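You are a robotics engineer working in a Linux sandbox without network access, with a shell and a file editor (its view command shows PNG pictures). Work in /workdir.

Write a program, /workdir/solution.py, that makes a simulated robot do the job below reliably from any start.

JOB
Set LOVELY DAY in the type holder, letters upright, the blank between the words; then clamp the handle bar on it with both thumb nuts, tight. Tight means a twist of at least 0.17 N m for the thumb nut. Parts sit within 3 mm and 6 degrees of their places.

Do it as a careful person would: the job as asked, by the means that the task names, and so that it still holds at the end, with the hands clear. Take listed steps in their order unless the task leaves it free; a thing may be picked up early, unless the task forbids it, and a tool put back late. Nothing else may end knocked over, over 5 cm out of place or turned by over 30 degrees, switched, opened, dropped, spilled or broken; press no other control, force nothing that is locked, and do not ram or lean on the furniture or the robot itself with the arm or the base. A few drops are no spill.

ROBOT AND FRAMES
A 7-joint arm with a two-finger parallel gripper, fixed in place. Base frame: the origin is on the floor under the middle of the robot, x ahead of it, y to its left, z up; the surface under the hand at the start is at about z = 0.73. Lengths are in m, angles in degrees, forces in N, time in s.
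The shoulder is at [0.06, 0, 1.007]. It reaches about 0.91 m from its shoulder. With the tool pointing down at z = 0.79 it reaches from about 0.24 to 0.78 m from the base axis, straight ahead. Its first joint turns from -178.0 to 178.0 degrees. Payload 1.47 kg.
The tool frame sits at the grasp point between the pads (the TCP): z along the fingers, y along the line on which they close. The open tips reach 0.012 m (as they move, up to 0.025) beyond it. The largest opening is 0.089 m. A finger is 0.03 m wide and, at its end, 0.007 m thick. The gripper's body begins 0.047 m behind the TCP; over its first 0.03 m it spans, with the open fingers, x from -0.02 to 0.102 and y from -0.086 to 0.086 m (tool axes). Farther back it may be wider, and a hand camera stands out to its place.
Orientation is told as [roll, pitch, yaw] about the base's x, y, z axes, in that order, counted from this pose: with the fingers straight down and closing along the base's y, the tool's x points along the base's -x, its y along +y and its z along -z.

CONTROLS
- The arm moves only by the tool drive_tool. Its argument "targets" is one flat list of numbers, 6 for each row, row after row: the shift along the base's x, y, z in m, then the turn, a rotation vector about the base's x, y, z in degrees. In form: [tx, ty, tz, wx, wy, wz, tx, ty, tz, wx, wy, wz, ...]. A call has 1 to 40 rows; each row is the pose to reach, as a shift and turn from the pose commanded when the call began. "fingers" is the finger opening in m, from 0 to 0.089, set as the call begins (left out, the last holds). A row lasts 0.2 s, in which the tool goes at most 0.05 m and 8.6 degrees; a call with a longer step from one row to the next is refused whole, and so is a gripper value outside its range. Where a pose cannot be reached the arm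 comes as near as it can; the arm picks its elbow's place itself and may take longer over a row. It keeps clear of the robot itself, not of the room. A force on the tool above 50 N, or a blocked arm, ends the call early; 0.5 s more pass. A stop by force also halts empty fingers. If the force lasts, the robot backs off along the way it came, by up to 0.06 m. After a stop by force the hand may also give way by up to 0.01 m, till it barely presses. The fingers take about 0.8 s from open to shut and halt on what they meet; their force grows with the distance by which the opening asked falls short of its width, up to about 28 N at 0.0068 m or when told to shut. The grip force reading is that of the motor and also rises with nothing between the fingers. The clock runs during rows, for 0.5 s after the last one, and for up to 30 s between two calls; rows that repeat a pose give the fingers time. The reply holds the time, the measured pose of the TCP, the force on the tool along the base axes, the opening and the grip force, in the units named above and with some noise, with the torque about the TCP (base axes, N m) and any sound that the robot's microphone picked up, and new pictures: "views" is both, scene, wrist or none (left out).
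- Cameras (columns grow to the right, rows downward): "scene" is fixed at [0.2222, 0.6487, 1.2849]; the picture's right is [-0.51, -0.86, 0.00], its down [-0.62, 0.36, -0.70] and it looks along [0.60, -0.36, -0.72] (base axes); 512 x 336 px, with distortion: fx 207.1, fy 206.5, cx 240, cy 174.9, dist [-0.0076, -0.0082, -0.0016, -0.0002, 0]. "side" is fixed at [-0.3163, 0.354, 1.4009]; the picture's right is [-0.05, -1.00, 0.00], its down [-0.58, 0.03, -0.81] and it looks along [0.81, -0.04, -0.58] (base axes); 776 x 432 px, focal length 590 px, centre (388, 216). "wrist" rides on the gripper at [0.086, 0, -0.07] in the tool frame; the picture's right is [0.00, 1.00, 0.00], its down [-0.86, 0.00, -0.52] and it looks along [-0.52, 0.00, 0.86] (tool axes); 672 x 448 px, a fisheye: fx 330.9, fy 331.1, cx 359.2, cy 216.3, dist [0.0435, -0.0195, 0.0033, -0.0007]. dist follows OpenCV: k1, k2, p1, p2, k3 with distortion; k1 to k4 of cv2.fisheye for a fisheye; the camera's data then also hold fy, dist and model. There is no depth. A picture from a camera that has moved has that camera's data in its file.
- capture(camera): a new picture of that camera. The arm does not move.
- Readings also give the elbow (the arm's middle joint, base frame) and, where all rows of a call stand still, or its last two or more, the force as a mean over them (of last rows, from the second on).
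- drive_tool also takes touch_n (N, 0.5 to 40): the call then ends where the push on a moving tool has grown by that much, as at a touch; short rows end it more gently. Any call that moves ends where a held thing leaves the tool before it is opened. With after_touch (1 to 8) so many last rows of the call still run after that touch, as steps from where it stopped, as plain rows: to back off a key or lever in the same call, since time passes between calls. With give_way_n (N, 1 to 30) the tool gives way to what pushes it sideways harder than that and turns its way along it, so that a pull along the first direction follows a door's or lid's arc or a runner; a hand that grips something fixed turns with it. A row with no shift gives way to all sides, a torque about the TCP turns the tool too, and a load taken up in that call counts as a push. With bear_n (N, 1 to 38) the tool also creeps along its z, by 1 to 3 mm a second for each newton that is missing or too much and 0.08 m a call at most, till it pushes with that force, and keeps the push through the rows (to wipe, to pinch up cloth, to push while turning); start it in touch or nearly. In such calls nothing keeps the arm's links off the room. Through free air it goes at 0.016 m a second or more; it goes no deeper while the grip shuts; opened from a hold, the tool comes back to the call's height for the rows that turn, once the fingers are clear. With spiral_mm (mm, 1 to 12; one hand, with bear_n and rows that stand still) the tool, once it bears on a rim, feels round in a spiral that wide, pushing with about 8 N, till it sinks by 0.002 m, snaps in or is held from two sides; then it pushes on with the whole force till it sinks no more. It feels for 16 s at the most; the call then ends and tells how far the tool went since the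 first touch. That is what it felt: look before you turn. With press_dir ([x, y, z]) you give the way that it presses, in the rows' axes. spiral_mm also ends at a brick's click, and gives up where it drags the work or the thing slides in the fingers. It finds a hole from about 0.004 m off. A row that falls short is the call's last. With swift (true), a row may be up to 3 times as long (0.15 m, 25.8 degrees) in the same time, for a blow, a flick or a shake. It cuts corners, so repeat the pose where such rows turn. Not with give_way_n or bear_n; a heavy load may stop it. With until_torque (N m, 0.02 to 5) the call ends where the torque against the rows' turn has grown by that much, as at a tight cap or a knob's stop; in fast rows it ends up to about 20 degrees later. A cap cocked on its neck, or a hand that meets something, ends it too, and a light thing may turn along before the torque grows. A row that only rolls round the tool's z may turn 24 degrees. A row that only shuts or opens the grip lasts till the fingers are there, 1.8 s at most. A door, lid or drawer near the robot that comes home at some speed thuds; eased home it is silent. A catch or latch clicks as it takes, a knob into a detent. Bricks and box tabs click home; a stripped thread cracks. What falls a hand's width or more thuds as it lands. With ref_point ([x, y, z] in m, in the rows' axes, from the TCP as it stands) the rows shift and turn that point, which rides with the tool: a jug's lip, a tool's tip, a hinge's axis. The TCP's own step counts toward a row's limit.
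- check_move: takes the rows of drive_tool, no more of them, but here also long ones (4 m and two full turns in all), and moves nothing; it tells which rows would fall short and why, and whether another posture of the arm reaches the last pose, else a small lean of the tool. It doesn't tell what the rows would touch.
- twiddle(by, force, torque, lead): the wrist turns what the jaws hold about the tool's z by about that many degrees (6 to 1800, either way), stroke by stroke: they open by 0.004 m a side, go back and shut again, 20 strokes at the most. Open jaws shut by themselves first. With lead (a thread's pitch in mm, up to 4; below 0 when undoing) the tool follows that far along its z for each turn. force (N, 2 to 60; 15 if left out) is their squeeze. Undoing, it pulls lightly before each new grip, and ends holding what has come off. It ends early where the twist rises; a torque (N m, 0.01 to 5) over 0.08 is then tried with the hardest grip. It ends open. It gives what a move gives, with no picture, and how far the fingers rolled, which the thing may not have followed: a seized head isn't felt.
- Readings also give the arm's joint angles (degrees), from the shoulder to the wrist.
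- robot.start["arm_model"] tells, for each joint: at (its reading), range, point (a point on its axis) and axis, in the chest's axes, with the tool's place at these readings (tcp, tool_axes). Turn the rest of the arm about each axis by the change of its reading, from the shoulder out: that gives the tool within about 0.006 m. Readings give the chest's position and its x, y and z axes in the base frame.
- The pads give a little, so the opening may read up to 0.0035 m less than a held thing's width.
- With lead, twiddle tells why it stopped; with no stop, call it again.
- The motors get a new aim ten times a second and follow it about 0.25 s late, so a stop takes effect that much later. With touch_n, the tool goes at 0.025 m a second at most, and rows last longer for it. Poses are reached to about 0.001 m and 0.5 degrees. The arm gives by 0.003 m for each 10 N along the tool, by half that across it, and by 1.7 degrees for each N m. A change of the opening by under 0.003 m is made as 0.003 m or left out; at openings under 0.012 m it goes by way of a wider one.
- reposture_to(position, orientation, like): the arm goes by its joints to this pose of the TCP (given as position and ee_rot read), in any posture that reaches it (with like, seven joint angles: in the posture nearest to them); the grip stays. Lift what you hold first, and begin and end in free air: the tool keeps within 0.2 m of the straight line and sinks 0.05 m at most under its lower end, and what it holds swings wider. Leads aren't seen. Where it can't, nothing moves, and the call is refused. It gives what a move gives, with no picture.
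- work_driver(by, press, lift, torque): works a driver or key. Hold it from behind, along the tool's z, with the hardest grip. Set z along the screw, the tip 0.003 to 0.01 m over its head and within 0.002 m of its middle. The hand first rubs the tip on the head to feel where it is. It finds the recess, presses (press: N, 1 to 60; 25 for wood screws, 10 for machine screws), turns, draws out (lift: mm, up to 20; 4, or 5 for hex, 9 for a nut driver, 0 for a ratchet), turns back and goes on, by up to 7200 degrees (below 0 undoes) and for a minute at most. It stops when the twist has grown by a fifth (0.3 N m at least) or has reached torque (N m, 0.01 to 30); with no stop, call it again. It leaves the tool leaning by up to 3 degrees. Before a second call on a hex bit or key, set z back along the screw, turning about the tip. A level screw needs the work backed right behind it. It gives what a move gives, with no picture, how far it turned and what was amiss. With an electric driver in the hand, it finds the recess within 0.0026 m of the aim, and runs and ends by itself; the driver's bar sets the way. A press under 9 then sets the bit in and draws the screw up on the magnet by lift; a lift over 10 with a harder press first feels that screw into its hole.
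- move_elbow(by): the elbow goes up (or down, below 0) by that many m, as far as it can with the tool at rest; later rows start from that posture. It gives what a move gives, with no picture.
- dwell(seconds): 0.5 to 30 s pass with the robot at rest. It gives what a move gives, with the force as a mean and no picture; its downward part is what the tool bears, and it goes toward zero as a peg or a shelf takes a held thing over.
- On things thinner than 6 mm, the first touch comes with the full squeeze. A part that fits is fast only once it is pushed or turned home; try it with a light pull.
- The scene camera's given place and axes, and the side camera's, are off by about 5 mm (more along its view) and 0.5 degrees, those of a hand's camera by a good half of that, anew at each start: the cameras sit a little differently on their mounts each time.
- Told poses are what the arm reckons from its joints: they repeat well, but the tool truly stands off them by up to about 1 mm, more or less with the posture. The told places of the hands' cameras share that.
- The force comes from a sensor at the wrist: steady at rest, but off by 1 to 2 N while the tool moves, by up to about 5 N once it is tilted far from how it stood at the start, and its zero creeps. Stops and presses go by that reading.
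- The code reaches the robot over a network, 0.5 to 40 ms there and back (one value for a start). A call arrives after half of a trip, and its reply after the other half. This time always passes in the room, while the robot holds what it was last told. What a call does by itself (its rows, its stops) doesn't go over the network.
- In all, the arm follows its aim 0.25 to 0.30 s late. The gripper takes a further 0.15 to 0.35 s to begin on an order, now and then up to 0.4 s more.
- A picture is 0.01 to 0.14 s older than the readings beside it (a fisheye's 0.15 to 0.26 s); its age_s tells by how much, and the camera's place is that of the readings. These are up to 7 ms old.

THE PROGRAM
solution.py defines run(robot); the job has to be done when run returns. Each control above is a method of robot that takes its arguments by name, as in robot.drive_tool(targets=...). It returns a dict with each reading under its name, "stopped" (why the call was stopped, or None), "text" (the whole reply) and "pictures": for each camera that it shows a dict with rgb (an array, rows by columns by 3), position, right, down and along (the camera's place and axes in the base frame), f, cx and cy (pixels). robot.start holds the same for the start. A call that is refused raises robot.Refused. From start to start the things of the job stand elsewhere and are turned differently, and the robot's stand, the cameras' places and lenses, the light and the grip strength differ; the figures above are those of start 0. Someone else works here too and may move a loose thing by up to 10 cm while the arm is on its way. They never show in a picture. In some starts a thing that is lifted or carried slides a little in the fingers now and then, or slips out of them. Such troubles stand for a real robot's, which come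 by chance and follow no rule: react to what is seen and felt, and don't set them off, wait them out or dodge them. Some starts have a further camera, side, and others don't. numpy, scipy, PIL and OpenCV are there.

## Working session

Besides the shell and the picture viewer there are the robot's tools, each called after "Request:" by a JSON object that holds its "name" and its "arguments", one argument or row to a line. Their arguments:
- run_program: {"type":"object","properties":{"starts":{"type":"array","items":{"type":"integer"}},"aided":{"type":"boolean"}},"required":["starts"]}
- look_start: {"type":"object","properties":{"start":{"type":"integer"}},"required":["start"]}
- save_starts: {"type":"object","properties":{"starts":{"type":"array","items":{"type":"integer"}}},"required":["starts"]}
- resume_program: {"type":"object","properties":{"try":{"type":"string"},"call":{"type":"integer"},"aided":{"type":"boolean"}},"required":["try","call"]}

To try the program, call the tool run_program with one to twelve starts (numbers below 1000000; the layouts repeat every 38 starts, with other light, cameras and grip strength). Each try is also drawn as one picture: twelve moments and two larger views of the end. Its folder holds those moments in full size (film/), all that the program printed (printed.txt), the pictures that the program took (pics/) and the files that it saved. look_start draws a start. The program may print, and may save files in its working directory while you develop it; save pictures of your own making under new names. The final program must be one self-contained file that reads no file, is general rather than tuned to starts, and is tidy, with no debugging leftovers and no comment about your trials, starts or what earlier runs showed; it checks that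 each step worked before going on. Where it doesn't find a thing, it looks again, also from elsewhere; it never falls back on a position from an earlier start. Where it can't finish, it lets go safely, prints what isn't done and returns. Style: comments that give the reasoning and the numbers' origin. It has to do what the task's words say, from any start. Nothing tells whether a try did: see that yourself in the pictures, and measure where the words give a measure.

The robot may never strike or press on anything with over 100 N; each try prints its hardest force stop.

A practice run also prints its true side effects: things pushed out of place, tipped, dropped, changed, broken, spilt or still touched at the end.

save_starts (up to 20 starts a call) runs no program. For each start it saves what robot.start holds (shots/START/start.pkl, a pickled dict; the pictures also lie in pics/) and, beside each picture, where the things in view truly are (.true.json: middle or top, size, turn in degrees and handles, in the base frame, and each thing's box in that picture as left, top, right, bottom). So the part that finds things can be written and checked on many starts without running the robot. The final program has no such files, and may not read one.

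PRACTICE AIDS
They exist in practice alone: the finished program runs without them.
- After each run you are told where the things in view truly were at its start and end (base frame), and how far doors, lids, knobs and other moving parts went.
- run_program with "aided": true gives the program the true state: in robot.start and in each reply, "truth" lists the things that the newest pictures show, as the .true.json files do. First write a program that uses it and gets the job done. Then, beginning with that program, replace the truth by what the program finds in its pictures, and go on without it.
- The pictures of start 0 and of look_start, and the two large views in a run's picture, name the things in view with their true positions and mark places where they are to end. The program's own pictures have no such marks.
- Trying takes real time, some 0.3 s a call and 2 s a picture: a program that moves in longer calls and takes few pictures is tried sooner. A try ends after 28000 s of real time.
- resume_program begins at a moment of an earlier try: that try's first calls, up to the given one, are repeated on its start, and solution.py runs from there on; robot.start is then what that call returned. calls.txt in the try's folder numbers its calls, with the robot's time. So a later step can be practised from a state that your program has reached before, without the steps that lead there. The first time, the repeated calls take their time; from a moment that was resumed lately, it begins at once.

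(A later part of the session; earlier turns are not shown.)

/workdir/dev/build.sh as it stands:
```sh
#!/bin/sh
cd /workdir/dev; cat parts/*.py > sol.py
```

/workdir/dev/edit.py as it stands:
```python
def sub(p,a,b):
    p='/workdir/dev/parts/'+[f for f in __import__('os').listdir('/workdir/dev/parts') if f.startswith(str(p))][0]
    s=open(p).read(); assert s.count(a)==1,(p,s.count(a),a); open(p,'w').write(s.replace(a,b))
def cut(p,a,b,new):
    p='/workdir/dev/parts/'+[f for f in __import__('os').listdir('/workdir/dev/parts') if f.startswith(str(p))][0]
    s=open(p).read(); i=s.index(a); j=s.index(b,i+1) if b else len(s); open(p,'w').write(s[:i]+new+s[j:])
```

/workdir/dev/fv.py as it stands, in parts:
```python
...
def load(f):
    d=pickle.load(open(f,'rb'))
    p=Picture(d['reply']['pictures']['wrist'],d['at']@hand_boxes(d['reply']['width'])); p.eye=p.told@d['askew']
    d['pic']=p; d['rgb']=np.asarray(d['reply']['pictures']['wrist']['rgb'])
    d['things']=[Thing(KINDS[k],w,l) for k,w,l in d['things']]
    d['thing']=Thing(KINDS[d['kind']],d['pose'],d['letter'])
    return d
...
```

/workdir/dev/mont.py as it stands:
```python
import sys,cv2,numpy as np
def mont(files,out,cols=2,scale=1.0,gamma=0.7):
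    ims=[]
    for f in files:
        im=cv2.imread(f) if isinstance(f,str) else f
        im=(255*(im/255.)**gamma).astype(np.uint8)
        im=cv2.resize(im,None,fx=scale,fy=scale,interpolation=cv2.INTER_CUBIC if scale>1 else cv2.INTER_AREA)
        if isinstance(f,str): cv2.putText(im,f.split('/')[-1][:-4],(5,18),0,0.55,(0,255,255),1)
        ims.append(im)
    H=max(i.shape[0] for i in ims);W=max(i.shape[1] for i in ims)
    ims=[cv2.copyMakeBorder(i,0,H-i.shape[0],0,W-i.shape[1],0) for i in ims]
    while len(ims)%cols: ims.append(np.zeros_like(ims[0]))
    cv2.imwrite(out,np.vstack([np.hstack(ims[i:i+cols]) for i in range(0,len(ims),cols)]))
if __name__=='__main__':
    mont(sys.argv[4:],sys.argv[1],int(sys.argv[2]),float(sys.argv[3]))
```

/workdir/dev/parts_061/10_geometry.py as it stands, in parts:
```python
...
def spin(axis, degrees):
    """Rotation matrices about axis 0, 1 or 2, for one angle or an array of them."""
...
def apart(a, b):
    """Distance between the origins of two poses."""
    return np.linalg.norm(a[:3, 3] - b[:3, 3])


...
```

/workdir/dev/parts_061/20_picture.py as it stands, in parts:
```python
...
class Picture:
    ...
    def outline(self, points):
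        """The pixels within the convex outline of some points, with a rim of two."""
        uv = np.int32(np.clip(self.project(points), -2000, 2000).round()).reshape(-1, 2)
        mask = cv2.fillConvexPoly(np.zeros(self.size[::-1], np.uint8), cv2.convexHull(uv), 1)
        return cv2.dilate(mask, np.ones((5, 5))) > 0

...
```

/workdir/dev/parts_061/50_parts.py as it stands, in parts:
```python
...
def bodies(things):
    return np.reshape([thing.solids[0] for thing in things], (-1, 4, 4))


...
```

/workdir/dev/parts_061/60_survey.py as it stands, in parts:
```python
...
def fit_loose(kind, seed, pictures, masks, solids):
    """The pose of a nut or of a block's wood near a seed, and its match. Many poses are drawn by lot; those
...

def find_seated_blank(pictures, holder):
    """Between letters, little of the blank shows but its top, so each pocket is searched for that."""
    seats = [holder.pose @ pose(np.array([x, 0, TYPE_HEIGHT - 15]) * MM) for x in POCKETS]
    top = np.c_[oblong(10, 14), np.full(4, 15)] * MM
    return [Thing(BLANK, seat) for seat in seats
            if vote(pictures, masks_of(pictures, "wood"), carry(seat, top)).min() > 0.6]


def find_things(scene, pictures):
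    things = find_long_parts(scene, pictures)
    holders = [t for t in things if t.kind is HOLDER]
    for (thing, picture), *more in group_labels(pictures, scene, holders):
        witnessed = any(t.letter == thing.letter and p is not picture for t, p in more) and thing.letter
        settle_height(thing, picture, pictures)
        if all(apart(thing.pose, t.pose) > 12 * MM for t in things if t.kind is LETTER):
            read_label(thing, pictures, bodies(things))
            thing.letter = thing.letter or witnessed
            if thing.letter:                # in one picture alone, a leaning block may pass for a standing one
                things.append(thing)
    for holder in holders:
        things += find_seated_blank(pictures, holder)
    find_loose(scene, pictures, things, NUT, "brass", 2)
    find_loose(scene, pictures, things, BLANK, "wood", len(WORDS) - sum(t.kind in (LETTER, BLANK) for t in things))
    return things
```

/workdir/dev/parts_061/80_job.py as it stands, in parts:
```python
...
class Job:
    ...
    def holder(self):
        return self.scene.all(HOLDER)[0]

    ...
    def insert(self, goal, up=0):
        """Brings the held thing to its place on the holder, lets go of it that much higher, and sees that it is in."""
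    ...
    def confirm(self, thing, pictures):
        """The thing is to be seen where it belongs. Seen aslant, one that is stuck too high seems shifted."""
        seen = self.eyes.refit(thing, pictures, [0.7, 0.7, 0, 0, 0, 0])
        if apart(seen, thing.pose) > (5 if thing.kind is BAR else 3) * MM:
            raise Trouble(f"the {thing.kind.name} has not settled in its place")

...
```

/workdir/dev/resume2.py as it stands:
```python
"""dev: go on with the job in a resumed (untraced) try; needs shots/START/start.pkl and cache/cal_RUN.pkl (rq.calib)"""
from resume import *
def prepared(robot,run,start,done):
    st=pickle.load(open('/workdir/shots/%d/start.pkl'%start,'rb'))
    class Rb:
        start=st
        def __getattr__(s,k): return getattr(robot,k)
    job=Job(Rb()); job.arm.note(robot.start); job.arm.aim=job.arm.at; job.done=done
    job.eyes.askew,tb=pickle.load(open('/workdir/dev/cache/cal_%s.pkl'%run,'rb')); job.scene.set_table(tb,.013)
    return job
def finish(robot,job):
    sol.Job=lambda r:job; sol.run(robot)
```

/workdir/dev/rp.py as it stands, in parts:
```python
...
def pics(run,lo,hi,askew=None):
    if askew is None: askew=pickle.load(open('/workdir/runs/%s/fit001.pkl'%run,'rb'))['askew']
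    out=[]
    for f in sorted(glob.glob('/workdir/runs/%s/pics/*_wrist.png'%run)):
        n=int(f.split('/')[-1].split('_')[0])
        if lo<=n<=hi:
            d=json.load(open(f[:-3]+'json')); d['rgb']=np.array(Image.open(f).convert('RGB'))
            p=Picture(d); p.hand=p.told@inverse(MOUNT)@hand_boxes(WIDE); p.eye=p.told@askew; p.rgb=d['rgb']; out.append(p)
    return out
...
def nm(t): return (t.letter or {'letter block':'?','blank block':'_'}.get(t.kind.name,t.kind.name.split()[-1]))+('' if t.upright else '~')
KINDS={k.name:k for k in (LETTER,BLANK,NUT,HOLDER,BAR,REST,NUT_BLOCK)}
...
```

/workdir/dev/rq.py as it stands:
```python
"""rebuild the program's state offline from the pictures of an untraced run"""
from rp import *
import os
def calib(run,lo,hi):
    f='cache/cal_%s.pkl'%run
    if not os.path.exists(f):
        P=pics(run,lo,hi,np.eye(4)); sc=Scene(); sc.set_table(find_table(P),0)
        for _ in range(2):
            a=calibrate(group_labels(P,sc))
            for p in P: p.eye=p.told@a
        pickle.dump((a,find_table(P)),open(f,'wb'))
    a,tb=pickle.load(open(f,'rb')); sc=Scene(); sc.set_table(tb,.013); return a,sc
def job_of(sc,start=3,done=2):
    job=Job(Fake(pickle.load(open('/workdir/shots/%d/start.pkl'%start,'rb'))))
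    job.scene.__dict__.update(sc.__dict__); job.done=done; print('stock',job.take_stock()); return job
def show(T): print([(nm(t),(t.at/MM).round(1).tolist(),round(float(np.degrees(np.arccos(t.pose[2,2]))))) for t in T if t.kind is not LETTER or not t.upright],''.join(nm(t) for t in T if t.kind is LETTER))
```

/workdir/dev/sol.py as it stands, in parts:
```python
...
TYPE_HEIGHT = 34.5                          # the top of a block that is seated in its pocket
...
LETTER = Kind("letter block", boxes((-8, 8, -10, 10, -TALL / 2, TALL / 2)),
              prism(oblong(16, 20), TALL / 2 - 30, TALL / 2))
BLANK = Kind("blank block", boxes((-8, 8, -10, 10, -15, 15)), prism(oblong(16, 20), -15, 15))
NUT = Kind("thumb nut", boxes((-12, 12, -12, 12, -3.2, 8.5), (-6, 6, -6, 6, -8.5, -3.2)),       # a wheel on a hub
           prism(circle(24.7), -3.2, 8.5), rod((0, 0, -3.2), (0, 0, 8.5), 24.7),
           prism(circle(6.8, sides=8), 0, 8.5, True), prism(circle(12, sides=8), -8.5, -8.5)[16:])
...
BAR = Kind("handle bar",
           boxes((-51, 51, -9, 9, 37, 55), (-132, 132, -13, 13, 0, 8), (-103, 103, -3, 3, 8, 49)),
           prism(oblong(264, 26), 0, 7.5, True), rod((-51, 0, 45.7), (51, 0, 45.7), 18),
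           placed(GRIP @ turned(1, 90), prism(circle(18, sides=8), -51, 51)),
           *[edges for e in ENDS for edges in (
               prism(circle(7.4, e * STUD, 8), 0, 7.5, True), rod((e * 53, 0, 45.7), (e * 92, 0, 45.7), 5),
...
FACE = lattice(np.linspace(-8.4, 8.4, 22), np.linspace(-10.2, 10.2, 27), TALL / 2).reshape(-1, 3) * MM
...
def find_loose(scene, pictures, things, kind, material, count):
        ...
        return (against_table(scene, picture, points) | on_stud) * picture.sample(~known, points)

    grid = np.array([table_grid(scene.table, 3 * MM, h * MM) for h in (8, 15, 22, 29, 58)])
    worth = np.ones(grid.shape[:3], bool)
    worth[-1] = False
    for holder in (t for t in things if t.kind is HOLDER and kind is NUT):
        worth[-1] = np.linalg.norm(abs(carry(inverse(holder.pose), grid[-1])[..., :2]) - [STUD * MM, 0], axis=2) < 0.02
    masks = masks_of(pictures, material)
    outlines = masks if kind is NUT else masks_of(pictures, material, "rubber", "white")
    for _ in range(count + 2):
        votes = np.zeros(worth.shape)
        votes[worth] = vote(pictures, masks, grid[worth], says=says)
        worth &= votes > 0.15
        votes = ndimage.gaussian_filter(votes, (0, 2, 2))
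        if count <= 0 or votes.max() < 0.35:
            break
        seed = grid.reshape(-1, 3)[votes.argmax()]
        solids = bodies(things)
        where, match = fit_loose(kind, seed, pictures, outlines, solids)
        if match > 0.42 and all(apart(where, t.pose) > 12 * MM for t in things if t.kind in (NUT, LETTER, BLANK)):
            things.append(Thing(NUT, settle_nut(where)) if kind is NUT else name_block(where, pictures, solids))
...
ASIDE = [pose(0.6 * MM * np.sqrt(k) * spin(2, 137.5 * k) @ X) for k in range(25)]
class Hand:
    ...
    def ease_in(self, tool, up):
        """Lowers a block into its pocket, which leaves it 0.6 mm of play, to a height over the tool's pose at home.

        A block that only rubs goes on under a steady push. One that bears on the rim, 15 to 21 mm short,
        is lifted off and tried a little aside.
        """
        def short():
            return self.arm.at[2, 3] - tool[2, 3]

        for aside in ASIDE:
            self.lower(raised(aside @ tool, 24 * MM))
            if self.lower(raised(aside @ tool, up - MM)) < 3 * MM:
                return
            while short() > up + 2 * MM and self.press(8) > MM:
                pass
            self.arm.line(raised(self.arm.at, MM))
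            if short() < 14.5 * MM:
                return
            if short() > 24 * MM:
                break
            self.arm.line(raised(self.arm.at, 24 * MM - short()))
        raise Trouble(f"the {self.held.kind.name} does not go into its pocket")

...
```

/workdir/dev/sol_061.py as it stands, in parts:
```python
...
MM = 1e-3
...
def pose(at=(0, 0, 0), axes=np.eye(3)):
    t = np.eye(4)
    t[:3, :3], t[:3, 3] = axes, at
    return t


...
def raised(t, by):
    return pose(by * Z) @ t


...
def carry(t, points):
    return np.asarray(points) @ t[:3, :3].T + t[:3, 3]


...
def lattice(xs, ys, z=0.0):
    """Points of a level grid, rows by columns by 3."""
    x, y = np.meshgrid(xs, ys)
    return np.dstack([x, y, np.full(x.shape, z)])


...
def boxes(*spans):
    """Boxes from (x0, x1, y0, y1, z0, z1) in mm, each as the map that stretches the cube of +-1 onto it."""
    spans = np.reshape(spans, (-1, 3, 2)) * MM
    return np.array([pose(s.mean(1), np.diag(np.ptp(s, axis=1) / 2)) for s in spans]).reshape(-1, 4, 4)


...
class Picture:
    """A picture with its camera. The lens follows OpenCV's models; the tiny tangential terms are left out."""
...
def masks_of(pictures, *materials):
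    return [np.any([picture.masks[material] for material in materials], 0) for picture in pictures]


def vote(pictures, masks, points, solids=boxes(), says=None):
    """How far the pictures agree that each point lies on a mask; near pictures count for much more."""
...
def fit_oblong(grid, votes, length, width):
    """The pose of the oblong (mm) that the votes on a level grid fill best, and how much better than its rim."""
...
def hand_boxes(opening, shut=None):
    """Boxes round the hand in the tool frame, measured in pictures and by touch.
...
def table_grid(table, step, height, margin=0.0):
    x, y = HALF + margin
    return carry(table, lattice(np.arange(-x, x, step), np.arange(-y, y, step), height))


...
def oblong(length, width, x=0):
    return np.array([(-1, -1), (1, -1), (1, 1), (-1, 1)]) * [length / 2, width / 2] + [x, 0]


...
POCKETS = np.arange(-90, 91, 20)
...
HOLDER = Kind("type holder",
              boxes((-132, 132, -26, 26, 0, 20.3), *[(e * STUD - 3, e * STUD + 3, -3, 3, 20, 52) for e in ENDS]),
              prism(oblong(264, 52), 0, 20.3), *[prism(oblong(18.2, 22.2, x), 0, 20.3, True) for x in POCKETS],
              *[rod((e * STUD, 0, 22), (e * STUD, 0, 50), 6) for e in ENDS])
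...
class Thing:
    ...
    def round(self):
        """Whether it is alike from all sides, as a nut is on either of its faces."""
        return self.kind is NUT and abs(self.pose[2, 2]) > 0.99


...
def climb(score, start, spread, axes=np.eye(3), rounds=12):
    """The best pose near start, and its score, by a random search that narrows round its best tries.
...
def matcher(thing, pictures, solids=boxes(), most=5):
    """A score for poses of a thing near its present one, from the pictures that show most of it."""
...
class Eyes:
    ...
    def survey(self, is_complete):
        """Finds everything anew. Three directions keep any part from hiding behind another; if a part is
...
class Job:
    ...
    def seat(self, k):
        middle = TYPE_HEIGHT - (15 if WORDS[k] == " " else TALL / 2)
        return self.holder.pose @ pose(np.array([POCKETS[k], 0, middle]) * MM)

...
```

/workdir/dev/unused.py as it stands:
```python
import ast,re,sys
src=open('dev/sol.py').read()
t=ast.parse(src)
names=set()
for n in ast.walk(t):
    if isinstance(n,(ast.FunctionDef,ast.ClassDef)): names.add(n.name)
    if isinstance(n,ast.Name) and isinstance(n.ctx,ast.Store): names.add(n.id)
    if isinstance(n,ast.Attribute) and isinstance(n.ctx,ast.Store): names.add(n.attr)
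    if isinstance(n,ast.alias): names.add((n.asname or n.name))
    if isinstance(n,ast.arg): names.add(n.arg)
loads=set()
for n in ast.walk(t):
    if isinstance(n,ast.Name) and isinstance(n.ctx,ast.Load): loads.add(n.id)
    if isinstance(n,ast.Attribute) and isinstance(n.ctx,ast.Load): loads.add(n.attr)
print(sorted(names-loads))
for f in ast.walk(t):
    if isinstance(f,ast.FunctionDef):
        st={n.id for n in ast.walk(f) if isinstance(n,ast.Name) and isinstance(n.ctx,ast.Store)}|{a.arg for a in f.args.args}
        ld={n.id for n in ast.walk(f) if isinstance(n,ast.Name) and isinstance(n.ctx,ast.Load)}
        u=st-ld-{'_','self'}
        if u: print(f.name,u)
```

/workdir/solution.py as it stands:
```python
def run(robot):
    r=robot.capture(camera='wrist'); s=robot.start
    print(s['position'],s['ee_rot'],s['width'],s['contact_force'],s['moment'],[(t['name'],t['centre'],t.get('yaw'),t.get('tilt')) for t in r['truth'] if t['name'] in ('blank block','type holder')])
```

Request:
{"name": "resume_program", "arguments": {
  "try": "061_start282",
  "call": 184,
  "aided": true
}}

```text
start 282: the program ran to its end; ended at 314 s after 1 calls; force stops 0; side effects: type blank is still touched; picture: runs/065_start282/film.png
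truly, at the start (base frame, m): type holder middle [0.359, 0.339, 0.756], turned -93.0 degrees; letter block middle [0.181, 0.429, 0.747], turned 137.0 degrees; letter block middle [0.294, 0.679, 0.747], turned -38.0 degrees; letter block middle [0.452, 0.447, 0.747], turned 156.0 degrees; blank block middle [0.417, 0.613, 0.745], turned 126.0 degrees; letter block middle [0.07, 0.504, 0.747], turned 18.0 degrees; letter block middle [0.107, 0.573, 0.747], turned -28.0 degrees; letter block middle [0.199, 0.398, 0.747], turned 137.0 degrees; letter block middle [0.525, 0.525, 0.747], turned -100.0 degrees; letter block middle [0.414, 0.491, 0.747], turned -120.0 degrees; letter block middle [0.573, 0.514, 0.747], turned -124.0 degrees; handle bar middle [0.543, 0.425, 0.757], turned -45.0 degrees; thumb nut middle [0.616, 0.465, 0.738], turned -34.0 degrees; thumb nut middle [0.533, 0.129, 0.738], turned -106.0 degrees; nut block middle [0.603, 0.196, 0.741], turned -45.0 degrees
truly, at the end (base frame, m): type holder middle [0.358, 0.339, 0.756], turned -93.0 degrees; letter block middle [0.181, 0.429, 0.747], turned 137.0 degrees; letter block middle [0.358, 0.328, 0.748], turned -93.0 degrees; letter block middle [0.36, 0.369, 0.748], turned -93.0 degrees; blank block middle [0.355, 0.308, 0.765], turned -92.0 degrees; letter block middle [0.363, 0.429, 0.748], turned -93.0 degrees; letter block middle [0.107, 0.573, 0.747], turned -28.0 degrees; letter block middle [0.362, 0.408, 0.748], turned -93.0 degrees; letter block middle [0.525, 0.525, 0.747], turned -100.0 degrees; letter block middle [0.361, 0.388, 0.748], turned -93.0 degrees; letter block middle [0.359, 0.349, 0.748], turned -93.0 degrees; handle bar middle [0.543, 0.425, 0.757], turned -45.0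 degrees; thumb nut middle [0.616, 0.465, 0.738], turned -34.0 degrees; thumb nut middle [0.533, 0.129, 0.738], turned -106.0 degrees; type rest middle [0.267, 0.532, 0.739], turned -45.0 degrees; nut block middle [0.603, 0.196, 0.741], turned -45.0 degrees
[0.3619, 0.3081, 0.7959] [-0.2, -12.2, 177.4] 0.016 [-2.7, -2.4, 9.1] [-0.06, 0.24, 0.07] [('type holder', [0.358, 0.339, 0.756], -93.0, 0), ('blank block', [0.355, 0.308, 0.765], -92.0, 6)]
```

Request:
{"name": "resume_program", "arguments": {
  "try": "061_start282",
  "call": 214,
  "aided": true
}}

```text
start 282: the program ran to its end; ended at 347 s after 1 calls; force stops 0; side effects: type blank is still touched; picture: runs/066_start282/film.png
truly, at the start (base frame, m): type holder middle [0.359, 0.339, 0.756], turned -93.0 degrees; letter block middle [0.181, 0.429, 0.747], turned 137.0 degrees; letter block middle [0.294, 0.679, 0.747], turned -38.0 degrees; letter block middle [0.452, 0.447, 0.747], turned 156.0 degrees; blank block middle [0.417, 0.613, 0.745], turned 126.0 degrees; letter block middle [0.07, 0.504, 0.747], turned 18.0 degrees; letter block middle [0.107, 0.573, 0.747], turned -28.0 degrees; letter block middle [0.199, 0.398, 0.747], turned 137.0 degrees; letter block middle [0.525, 0.525, 0.747], turned -100.0 degrees; letter block middle [0.414, 0.491, 0.747], turned -120.0 degrees; letter block middle [0.573, 0.514, 0.747], turned -124.0 degrees; handle bar middle [0.543, 0.425, 0.757], turned -45.0 degrees; thumb nut middle [0.616, 0.465, 0.738], turned -34.0 degrees; thumb nut middle [0.533, 0.129, 0.738], turned -106.0 degrees; nut block middle [0.603, 0.196, 0.741], turned -45.0 degrees
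truly, at the end (base frame, m): type holder middle [0.358, 0.339, 0.756], turned -93.0 degrees; letter block middle [0.181, 0.429, 0.747], turned 137.0 degrees; letter block middle [0.358, 0.328, 0.748], turned -93.0 degrees; letter block middle [0.36, 0.369, 0.748], turned -93.0 degrees; blank block middle [0.355, 0.309, 0.765], turned -93.0 degrees; letter block middle [0.363, 0.429, 0.748], turned -93.0 degrees; letter block middle [0.107, 0.573, 0.747], turned -28.0 degrees; letter block middle [0.362, 0.408, 0.748], turned -93.0 degrees; letter block middle [0.525, 0.525, 0.747], turned -100.0 degrees; letter block middle [0.361, 0.388, 0.748], turned -93.0 degrees; letter block middle [0.359, 0.349, 0.748], turned -93.0 degrees; handle bar middle [0.543, 0.425, 0.757], turned -45.0 degrees; thumb nut middle [0.616, 0.465, 0.738], turned -34.0 degrees; thumb nut middle [0.533, 0.129, 0.738], turned -106.0 degrees; type rest middle [0.267, 0.532, 0.739], turned -45.0 degrees; nut block middle [0.603, 0.196, 0.741], turned -45.0 degrees
[0.3626, 0.3086, 0.7949] [0.2, -12.3, 176.7] 0.016 [0.4, -0.3, -0.2] [0.05, 0.05, -0.02] [('type holder', [0.358, 0.339, 0.756], -93.0, 0), ('blank block', [0.355, 0.309, 0.765], -93.0, 8)]
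```

```bash
cd /workdir && cp dev/sol_061.py solution.py; cd dev; export OMP_NUM_THREADS=1 OPENBLAS_NUM_THREADS=1; cat > q19.py <<'E'
from rq import *
import multiprocessing as mp
def meas(pictures,seat):
    wood=masks_of(pictures,'wood')
    top=carry(seat,np.c_[oblong(10,14),np.full(4,15)]*MM)
    beside=carry(seat,lattice(np.arange(-6,7,3),np.arange(-25,26),0.8)*MM)
    out=[vote(pictures,wood,top).min()]
    for m in (1.5,2.5):
        line=seat@boxes((-60,60,-10-m,10+m,-15,15+m))
        out.append(vote(pictures,wood,beside,line).mean(1).sum())
    return np.round(out,2)
def fit(f):
    d=pickle.load(open(f,'rb'))
    if d['kind']!='blank block' or abs(d['pose'][2,3]-.7495)>1e-4: return
    p=Picture(d['reply']['pictures']['wrist'],d['at']@hand_boxes(d['reply']['width'])); p.eye=p.told@d['askew']
    return meas([p],d['pose'])
def sur(f):
    sc,P=survey(f)
    grid=table_grid(sc.table,2*MM,20*MM); votes=vote(P,masks_of(P,'slate'),grid,says=functools.partial(against_table,sc))
    w,_=fit_oblong(grid,votes,264,52); w=raised(w,-20*MM); w,_=climb(matcher(Thing(HOLDER,w),P),w,[1.5,1.5,0,0,0,1.2])
    R=[meas(P,w@pose(np.array([x,0,19.5])*MM)) for x in POCKETS]; r=max(R,key=lambda r:r[0])
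    return (f,r) if r[0]>.6 else None
if __name__=='__main__':
    run='061_start282'; a,sc=calib(run,15,57)
    b=[w for k,w,l in pickle.load(open('cache/things282.pkl','rb')) if k=='blank block'][0]
    for lo,hi in ((279,279),(342,342),(348,348),(342,348),(452,495)): print('bad',lo,meas(pics(run,lo,hi,a),b))
    with mp.Pool(2) as p:
        R=np.array([r for r in p.map(fit,glob.glob('/workdir/runs/04[6-9]*/fit*.pkl'),20) if r is not None])
        print(len(R),np.percentile(R,[0,10,50,90,100],axis=0))
        F=[f.split('runs/')[1] for f in glob.glob('/workdir/runs/04[89]*/survey*.pkl') if 'survey001' not in f]
        for r in p.map(sur,F):
            if r: print(r)
E
time python3 q19.py
```

```text
bad 279 [0.92 4.89 3.97]
bad 342 [0.92 6.68 4.89]
bad 348 [0.92 8.8  6.97]
bad 342 [ 0.96 10.6   8.27]
bad 452 [0.94 8.55 6.73]
67 [[0.92 0.   0.  ]
 [0.92 0.   0.  ]
 [0.92 0.   0.  ]
 [0.92 0.   0.  ]
 [0.92 0.1  0.  ]]
('048_start190/survey039.pkl', array([0.97, 0.  , 0.  ]))
('048_start190/survey037.pkl', array([0.96, 0.  , 0.  ]))
('049_start228/survey039.pkl', array([0.97, 0.  , 0.  ]))
('049_start228/survey037.pkl', array([0.94, 0.02, 0.  ]))
('049_start235/survey031.pkl', array([0.78, 0.02, 0.  ]))
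real	0m39.734s
user	1m2.376s
sys	0m4.760s
```

```bash
cd /workdir && cat > /tmp/e.py <<'E'
import sys; sys.path.insert(0,'/workdir/dev')
from edit import *
cut('60_survey','def find_seated_blank','def find_things','''def sticks_out(seat, pictures):
    """Whether a block lies across its pocket. It then hides 4 mm or more of the holder that a seated one does not."""
    beside = carry(seat, lattice(np.arange(-6, 7, 3), np.arange(-25, 26), 0.8) * MM)
    line = seat @ boxes((-60, 60, -12, 12, -15, 17))        # the seated blocks, with 2 mm to spare
    return vote(pictures, masks_of(pictures, "wood"), beside, line).mean(1).sum() > 2


def find_seated_blank(pictures, holder):
    """Between letters, little of the blank shows but its top, so each pocket is searched for that."""
    seats = [holder.pose @ pose(np.array([x, 0, TYPE_HEIGHT - 15]) * MM) for x in POCKETS]
    top = np.c_[oblong(10, 14), np.full(4, 15)] * MM
    return [Thing(BLANK, seat) for seat in seats
            if vote(pictures, masks_of(pictures, "wood"), carry(seat, top)).min() > 0.6
            and not sticks_out(seat, pictures)]


''')
sub('80_job','''        if apart(seen, thing.pose) > (5 if thing.kind is BAR else 3) * MM:
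''','''        lying = thing.kind is BLANK and sticks_out(thing.pose, pictures)        # it has no label to vouch for it
        if lying or apart(seen, thing.pose) > (5 if thing.kind is BAR else 3) * MM:
''')
E
python3 /tmp/e.py; sh dev/build.sh; cd dev; export OMP_NUM_THREADS=1 OPENBLAS_NUM_THREADS=1; cat > q20.py <<'E'
from rq import *
import multiprocessing as mp
run='061_start282'; a,sc=calib(run,15,57)
N=sorted(int(f.split('/')[-1].split('_')[0]) for f in glob.glob('/workdir/runs/%s/pics/*_wrist.png'%run))
S=[];i=N.index(452)
while i+15<=len(N):
    if N[i+14]-N[i]<=45 and max(np.diff(N[i:i+15]))<=8 and N[i+1]-N[i]<=3: S.append((N[i],N[i+14])); i+=15
    else: i+=1
def one(r):
    P=pics(run,*r,a); t0=time.time(); T=find_things(sc,P); h=[t for t in T if t.kind is HOLDER][0]
    pickle.dump([(t.kind.name,t.pose,t.letter) for t in T],open('cache/things282_%d.pkl'%r[0],'wb'))
    return r,round(time.time()-t0),[(nm(t),(t.at/MM).round(1).tolist(),np.degrees(np.arccos(abs(t.pose[2,:3]))).round().tolist()) for t in T if t.kind in(BLANK,) or (t.kind in(LETTER,BAR) and not t.upright)]
with mp.Pool(2) as p:
    for r in p.imap(one,S[:int(sys.argv[1])]): print(r,flush=True)
E
time python3 q20.py 10
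```

```text
((452, 486), 39, [('_~', [359.5, 306.1, 758.8], [76.0, 36.0, 57.0])])
((602, 636), 37, [('_~', [359.7, 306.4, 762.8], [57.0, 69.0, 41.0])])
((759, 793), 35, [('_~', [359.4, 307.0, 759.7], [53.0, 59.0, 53.0])])
((908, 942), 37, [('_~', [359.4, 306.3, 759.1], [75.0, 39.0, 55.0])])
((1080, 1113), 39, [('?~', [355.1, 304.4, 758.2], [77.0, 18.0, 78.0])])
((1152, 1186), 40, [('_~', [354.0, 300.8, 756.9], [78.0, 69.0, 25.0])])
((1213, 1247), 39, [('bar~', [591.1, 227.4, 743.8], [90.0, 6.0, 84.0]), ('_~', [351.3, 298.5, 761.2], [62.0, 59.0, 45.0])])
((1268, 1301), 40, [('bar~', [590.8, 227.0, 743.8], [90.0, 6.0, 84.0]), ('_~', [355.7, 301.2, 759.5], [80.0, 71.0, 22.0])])
((1322, 1355), 39, [('bar~', [590.8, 226.8, 743.8], [90.0, 6.0, 84.0]), ('_~', [351.0, 299.1, 762.4], [59.0, 65.0, 42.0])])
((1376, 1409), 42, [('bar~', [590.3, 227.1, 743.8], [90.0, 6.0, 84.0]), ('_~', [351.7, 298.1, 761.6], [60.0, 63.0, 43.0])])
real	3m24.747s
user	6m32.172s
sys	0m2.891s
```

```bash
cd /workdir/dev; export OMP_NUM_THREADS=1 OPENBLAS_NUM_THREADS=1; cat > q21.py <<'E'
from rq import *
import multiprocessing as mp
run='061_start282'; a,sc=calib(run,15,57)
def one(r):
    P=pics(run,*r,a); T=[Thing(KINDS[k],w,l) for k,w,l in pickle.load(open('cache/things282_%d.pkl'%r[0],'rb'))]
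    b=T.pop(); solids=bodies(T); out=[]
    M=masks_of(P,'wood','rubber','white')
    for m,p in zip(M,P):
        for t in T:
            if t.letter: m&=~(p.outline(carry(t.pose,FACE[::13]))&~p.masks['wood'])
    for masks in (M,masks_of(P,'wood')):
        w,m=fit_loose(BLANK,b.at,P,masks,solids); out.append((round(m,2),(w[:3,3]/MM).round(1).tolist(),np.degrees(np.arccos(abs(w[2,:3]))).round().tolist()))
    h=[t for t in T if t.kind is HOLDER][0]; best=[]
    for roll in (-111,-90,-69):
        w=pose([.359,.308,.758],h.pose[:3,:3]@spin(0,roll)); best.append(climb(matcher(Thing(BLANK,pose(b.at)),P,solids),w,[1,1,1,5,5,5]))
    w,m=max(best,key=lambda x:x[1]); out.append((round(m,2),(w[:3,3]/MM).round(1).tolist(),np.degrees(np.arccos(abs(w[2,:3]))).round().tolist()))
    return r,out
with mp.Pool(2) as p:
    for r in p.imap(one,[(452,486),(602,636),(759,793),(908,942),(1152,1186),(1268,1301)]): print(r,flush=True)
E
time python3 q21.py
```

```text
((452, 486), [(np.float64(0.67), [358.4, 308.0, 757.4], [88.0, 24.0, 66.0]), (np.float64(0.67), [358.4, 308.0, 757.4], [88.0, 24.0, 66.0]), (np.float64(0.68), [359.6, 308.2, 759.0], [82.0, 36.0, 55.0])])
((602, 636), [(np.float64(0.68), [359.6, 306.0, 759.5], [75.0, 38.0, 56.0]), (np.float64(0.68), [359.6, 306.0, 759.5], [75.0, 38.0, 56.0]), (np.float64(0.68), [360.1, 307.8, 758.9], [81.0, 35.0, 57.0])])
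((759, 793), [(np.float64(0.69), [358.1, 309.0, 757.9], [89.0, 22.0, 68.0]), (np.float64(0.69), [358.1, 309.0, 757.9], [89.0, 22.0, 68.0]), (np.float64(0.7), [359.6, 308.7, 759.8], [82.0, 38.0, 54.0])])
((908, 942), [(np.float64(0.69), [359.8, 306.8, 757.3], [79.0, 32.0, 60.0]), (np.float64(0.69), [359.8, 306.8, 757.3], [79.0, 32.0, 60.0]), (np.float64(0.69), [359.4, 308.0, 759.0], [81.0, 37.0, 54.0])])
((1152, 1186), [(np.float64(0.66), [352.2, 301.4, 761.4], [47.0, 79.0, 45.0]), (np.float64(0.66), [352.2, 301.4, 761.4], [47.0, 79.0, 45.0]), (np.float64(0.55), [355.1, 305.4, 753.5], [89.0, 22.0, 68.0])])
((1268, 1301), [(np.float64(0.67), [351.2, 301.3, 761.2], [50.0, 79.0, 42.0]), (np.float64(0.67), [351.2, 301.3, 761.2], [50.0, 79.0, 42.0]), (np.float64(0.6), [359.7, 302.4, 764.9], [89.0, 31.0, 59.0])])
real	0m13.521s
user	0m23.577s
sys	0m0.688s
```

```bash
cd /workdir && cat > /tmp/e.py <<'E'
import sys; sys.path.insert(0,'/workdir/dev')
from edit import *
sub('60_survey','''    outlines = masks if kind is NUT else masks_of(pictures, material, "rubber", "white")
''','''    outlines = masks if kind is NUT else masks_of(pictures, material, "rubber", "white")
    for (mask, picture), thing in itertools.product(zip(outlines, pictures), things):
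        if thing.letter:                    # a known label is no part of a block that lies beside it
            mask &= ~(picture.outline(carry(thing.pose, FACE)) & picture.masks["white"])
''')
sub('70_job','''        is lifted off and tried a little aside.
        """
        def short():''','''        is lifted off and tried a little aside. Such pushes turn it in the fingers, so ten tries are the most.
        """
        def short():''')
sub('70_job','''        for aside in ASIDE:
''','''        for aside in ASIDE[:10]:
''')
E
python3 /tmp/e.py; sh dev/build.sh; grep -n "def masks_of" -A2 dev/sol.py; cat > solution.py <<'E'
import sys; sys.path.insert(0,'/workdir/dev')
from resume2 import *
def run(robot):
    job=prepared(robot,'061_start282',282,0)
    def stop(): raise KeyboardInterrupt
    job.mount_bar=stop
    try: finish(robot,job)
    except KeyboardInterrupt: print('type set')
E
ls shots/282
```

```text
205:def masks_of(pictures, *materials):
206-    return [np.any([picture.masks[material] for material in materials], 0) for picture in pictures]
207-ls: cannot access 'shots/282': No such file or directory
```

Request:
{"name": "save_starts", "arguments": {
  "starts": [282]
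}}

```text
shots/282: start.pkl, pics/000_scene.true.json, pics/000_wrist.true.json, pics/000_side.true.json
```

Request:
{"name": "resume_program", "arguments": {
  "try": "061_start282",
  "call": 245,
  "aided": true
}}

```text
start 282: the program ran to its end; ended at 659 s after 154 calls; force stops 0; side effects: none; picture: runs/068_start282/film.png
truly, at the start (base frame, m): type holder middle [0.359, 0.339, 0.756], turned -93.0 degrees; letter block middle [0.181, 0.429, 0.747], turned 137.0 degrees; letter block middle [0.294, 0.679, 0.747], turned -38.0 degrees; letter block middle [0.452, 0.447, 0.747], turned 156.0 degrees; blank block middle [0.417, 0.613, 0.745], turned 126.0 degrees; letter block middle [0.07, 0.504, 0.747], turned 18.0 degrees; letter block middle [0.107, 0.573, 0.747], turned -28.0 degrees; letter block middle [0.199, 0.398, 0.747], turned 137.0 degrees; letter block middle [0.525, 0.525, 0.747], turned -100.0 degrees; letter block middle [0.414, 0.491, 0.747], turned -120.0 degrees; letter block middle [0.573, 0.514, 0.747], turned -124.0 degrees; handle bar middle [0.543, 0.425, 0.757], turned -45.0 degrees; thumb nut middle [0.616, 0.465, 0.738], turned -34.0 degrees; thumb nut middle [0.533, 0.129, 0.738], turned -106.0 degrees; nut block middle [0.603, 0.196, 0.741], turned -45.0 degrees
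truly, at the end (base frame, m): type holder middle [0.358, 0.339, 0.756], turned -93.0 degrees; letter block middle [0.355, 0.269, 0.748], turned -93.0 degrees; letter block middle [0.358, 0.329, 0.748], turned -93.0 degrees; letter block middle [0.36, 0.369, 0.748], turned -93.0 degrees; blank block middle [0.357, 0.309, 0.749], turned 87.0 degrees; letter block middle [0.363, 0.429, 0.748], turned -93.0 degrees; letter block middle [0.356, 0.289, 0.748], turned -93.0 degrees; letter block middle [0.362, 0.409, 0.748], turned -93.0 degrees; letter block middle [0.353, 0.249, 0.748], turned -93.0 degrees; letter block middle [0.361, 0.388, 0.748], turned -93.0 degrees; letter block middle [0.359, 0.349, 0.748], turned -93.0 degrees; handle bar middle [0.543, 0.425, 0.757], turned -45.0 degrees; thumb nut middle [0.616, 0.465, 0.738], turned -34.0 degrees; thumb nut middle [0.533, 0.129, 0.738], turned -106.0 degrees; type rest middle [0.267, 0.532, 0.739], turned -45.0 degrees; nut block middle [0.603, 0.196, 0.741], turned -45.0 degrees
type set
```

```bash
cd /workdir && cp dev/sol.py solution.py; cut -c1-170 runs/068_start282/trace.txt | head -24; python3 dev/mont.py dev/v282e.png 3 0.66 runs/061_start282/pics/{1069,1073,1129,1140,1146,1199,1202,1254,1260}_wrist.png
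```

```text
  446 SURVEY 15 holder rest block bar L Y O L Y V D E A nut nut _~
  446 PICK _ [358.9 308.2 757.5] tilt 12 grip [-4.0  0.0 35.3] w 16
  482    refit _ m 0.71 d [-0.0 -0.2  0.0] r [ 0.0 -0.0  0.4] ERR [-0.1 -0.0 -0.5] yaw 0 tilt 62/62
  484    lower short 0.1 xy [0.0 0.2] tilt 12 [ 0.0  0.1 -0.5] 
  487 PARK [494.7 275.0 745.0]
  495    held _ ERR [ 0.4 -1.0 -0.6] yaw -2 tilt 1/0 toolx [0.6 0.3 0.8]
  499    lower short 0.7 xy [-0.4 -0.1] tilt 50 [-0.1 -0.2  0.3] 
  518    refit _ m 0.58 d [-0.8  0.5  0.0] r [0.0 0.0 1.5] ERR [-0.1 -0.5  0.0] yaw 0 tilt 0/0
  518 PICK _ [493.9 275.5 745.0] tilt 0 grip [-6.0  0.0 29.0] w 20
  528    refit _ m 0.53 d [ 0.4 -0.1  0.0] r [0.0 0.0 0.4] ERR [ 0.3 -0.7  0.0] yaw 1 tilt 0/0
  531    lower short 0.3 xy [-0.4  0.2] tilt 0 [-0.1 -0.1  0.1] 
  544    held _ ERR [-0.2 -0.3 -0.3] yaw -0 tilt 0/0 toolx [-0.1 -1.0 -0.0]
  544    refit holder m 0.83 d [0.0 0.8 0.0] r [ 0.0  0.0 -0.0] ERR [-0.8  0.4  0.0] yaw -0 tilt 0/0
  547    lower short 0.1 xy [-0.1 -0.1] tilt 0 [ 0.0  0.1 -0.3] 
  548    lower short 15.9 xy [-0.0 -0.1] tilt 0 [0.1 0.3 0.0] stopped in row 1: the force on the tool 
  550    PRESS (8,) {} sank 15.0 [-1.1 -1.8  4.4] 
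  551    eased 0.0 up 0 xy [0.2 0.0] [-0.1 -0.3  0.4] grip 21.1
  555    refit _ m 0.71 d [-0.4 -0.5  0.0] r [0.0 0.0 0.0] ERR [-0.8 -0.1  0.5] yaw -0 tilt 0/0
  555 PICK D [107.1 573.2 746.7] tilt 0 grip [-6.0 -0.0 30.8] w 20
  559    refit D m 0.98 d [-0.5 -0.1  0.0] r [0.0 0.0 0.1] ERR [-0.4  0.0 -0.3] yaw 0 tilt 0/0
  561    lower short 0.0 xy [ 0.3 -0.0] tilt 0 [0.4 0.0 0.0] 
  570    held D ERR [-0.2  0.5 -0.2] yaw -0 tilt 0/0 toolx [-0.1 -1.0  0.0]
  570    refit holder m 0.82 d [0.1 0.6 0.0] r [0.0 0.0 0.1] ERR [0.2 1.0 0.0] yaw -0 tilt 0/0
  573    lower short 0.2 xy [-0.3 -0.6] tilt 0 [-0.1  0.0  0.2] 
```

View /workdir/dev/v282e.png

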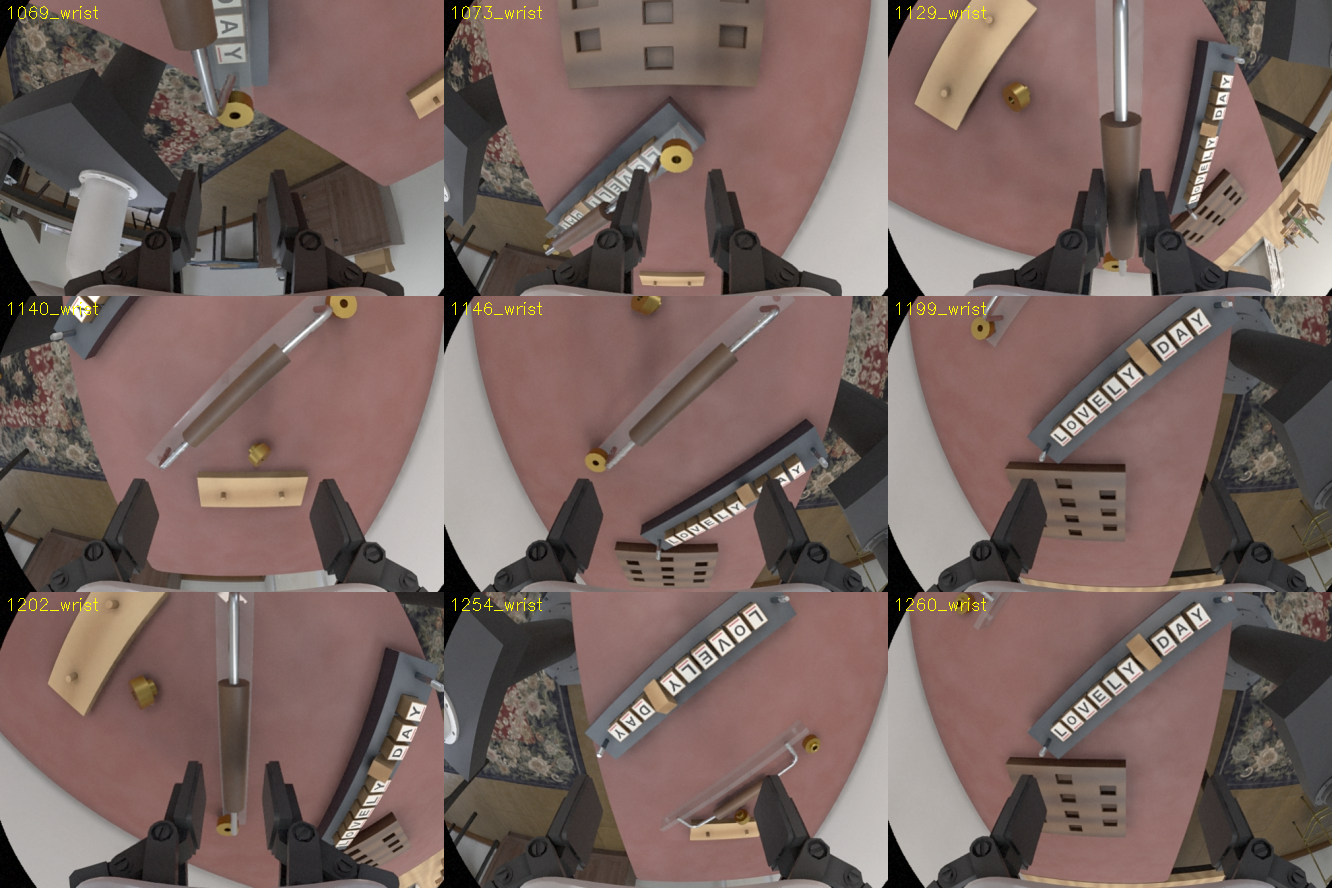

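```bash
cd /workdir && awk 'length>120' dev/sol.py; python3 dev/unused.py; cp dev/sol.py dev/sol_069.py; cp -r dev/parts dev/parts_069; cmp dev/sol.py solution.py
```

```text
['_', '__init__', 'run']
find_loose {'mask'}
```

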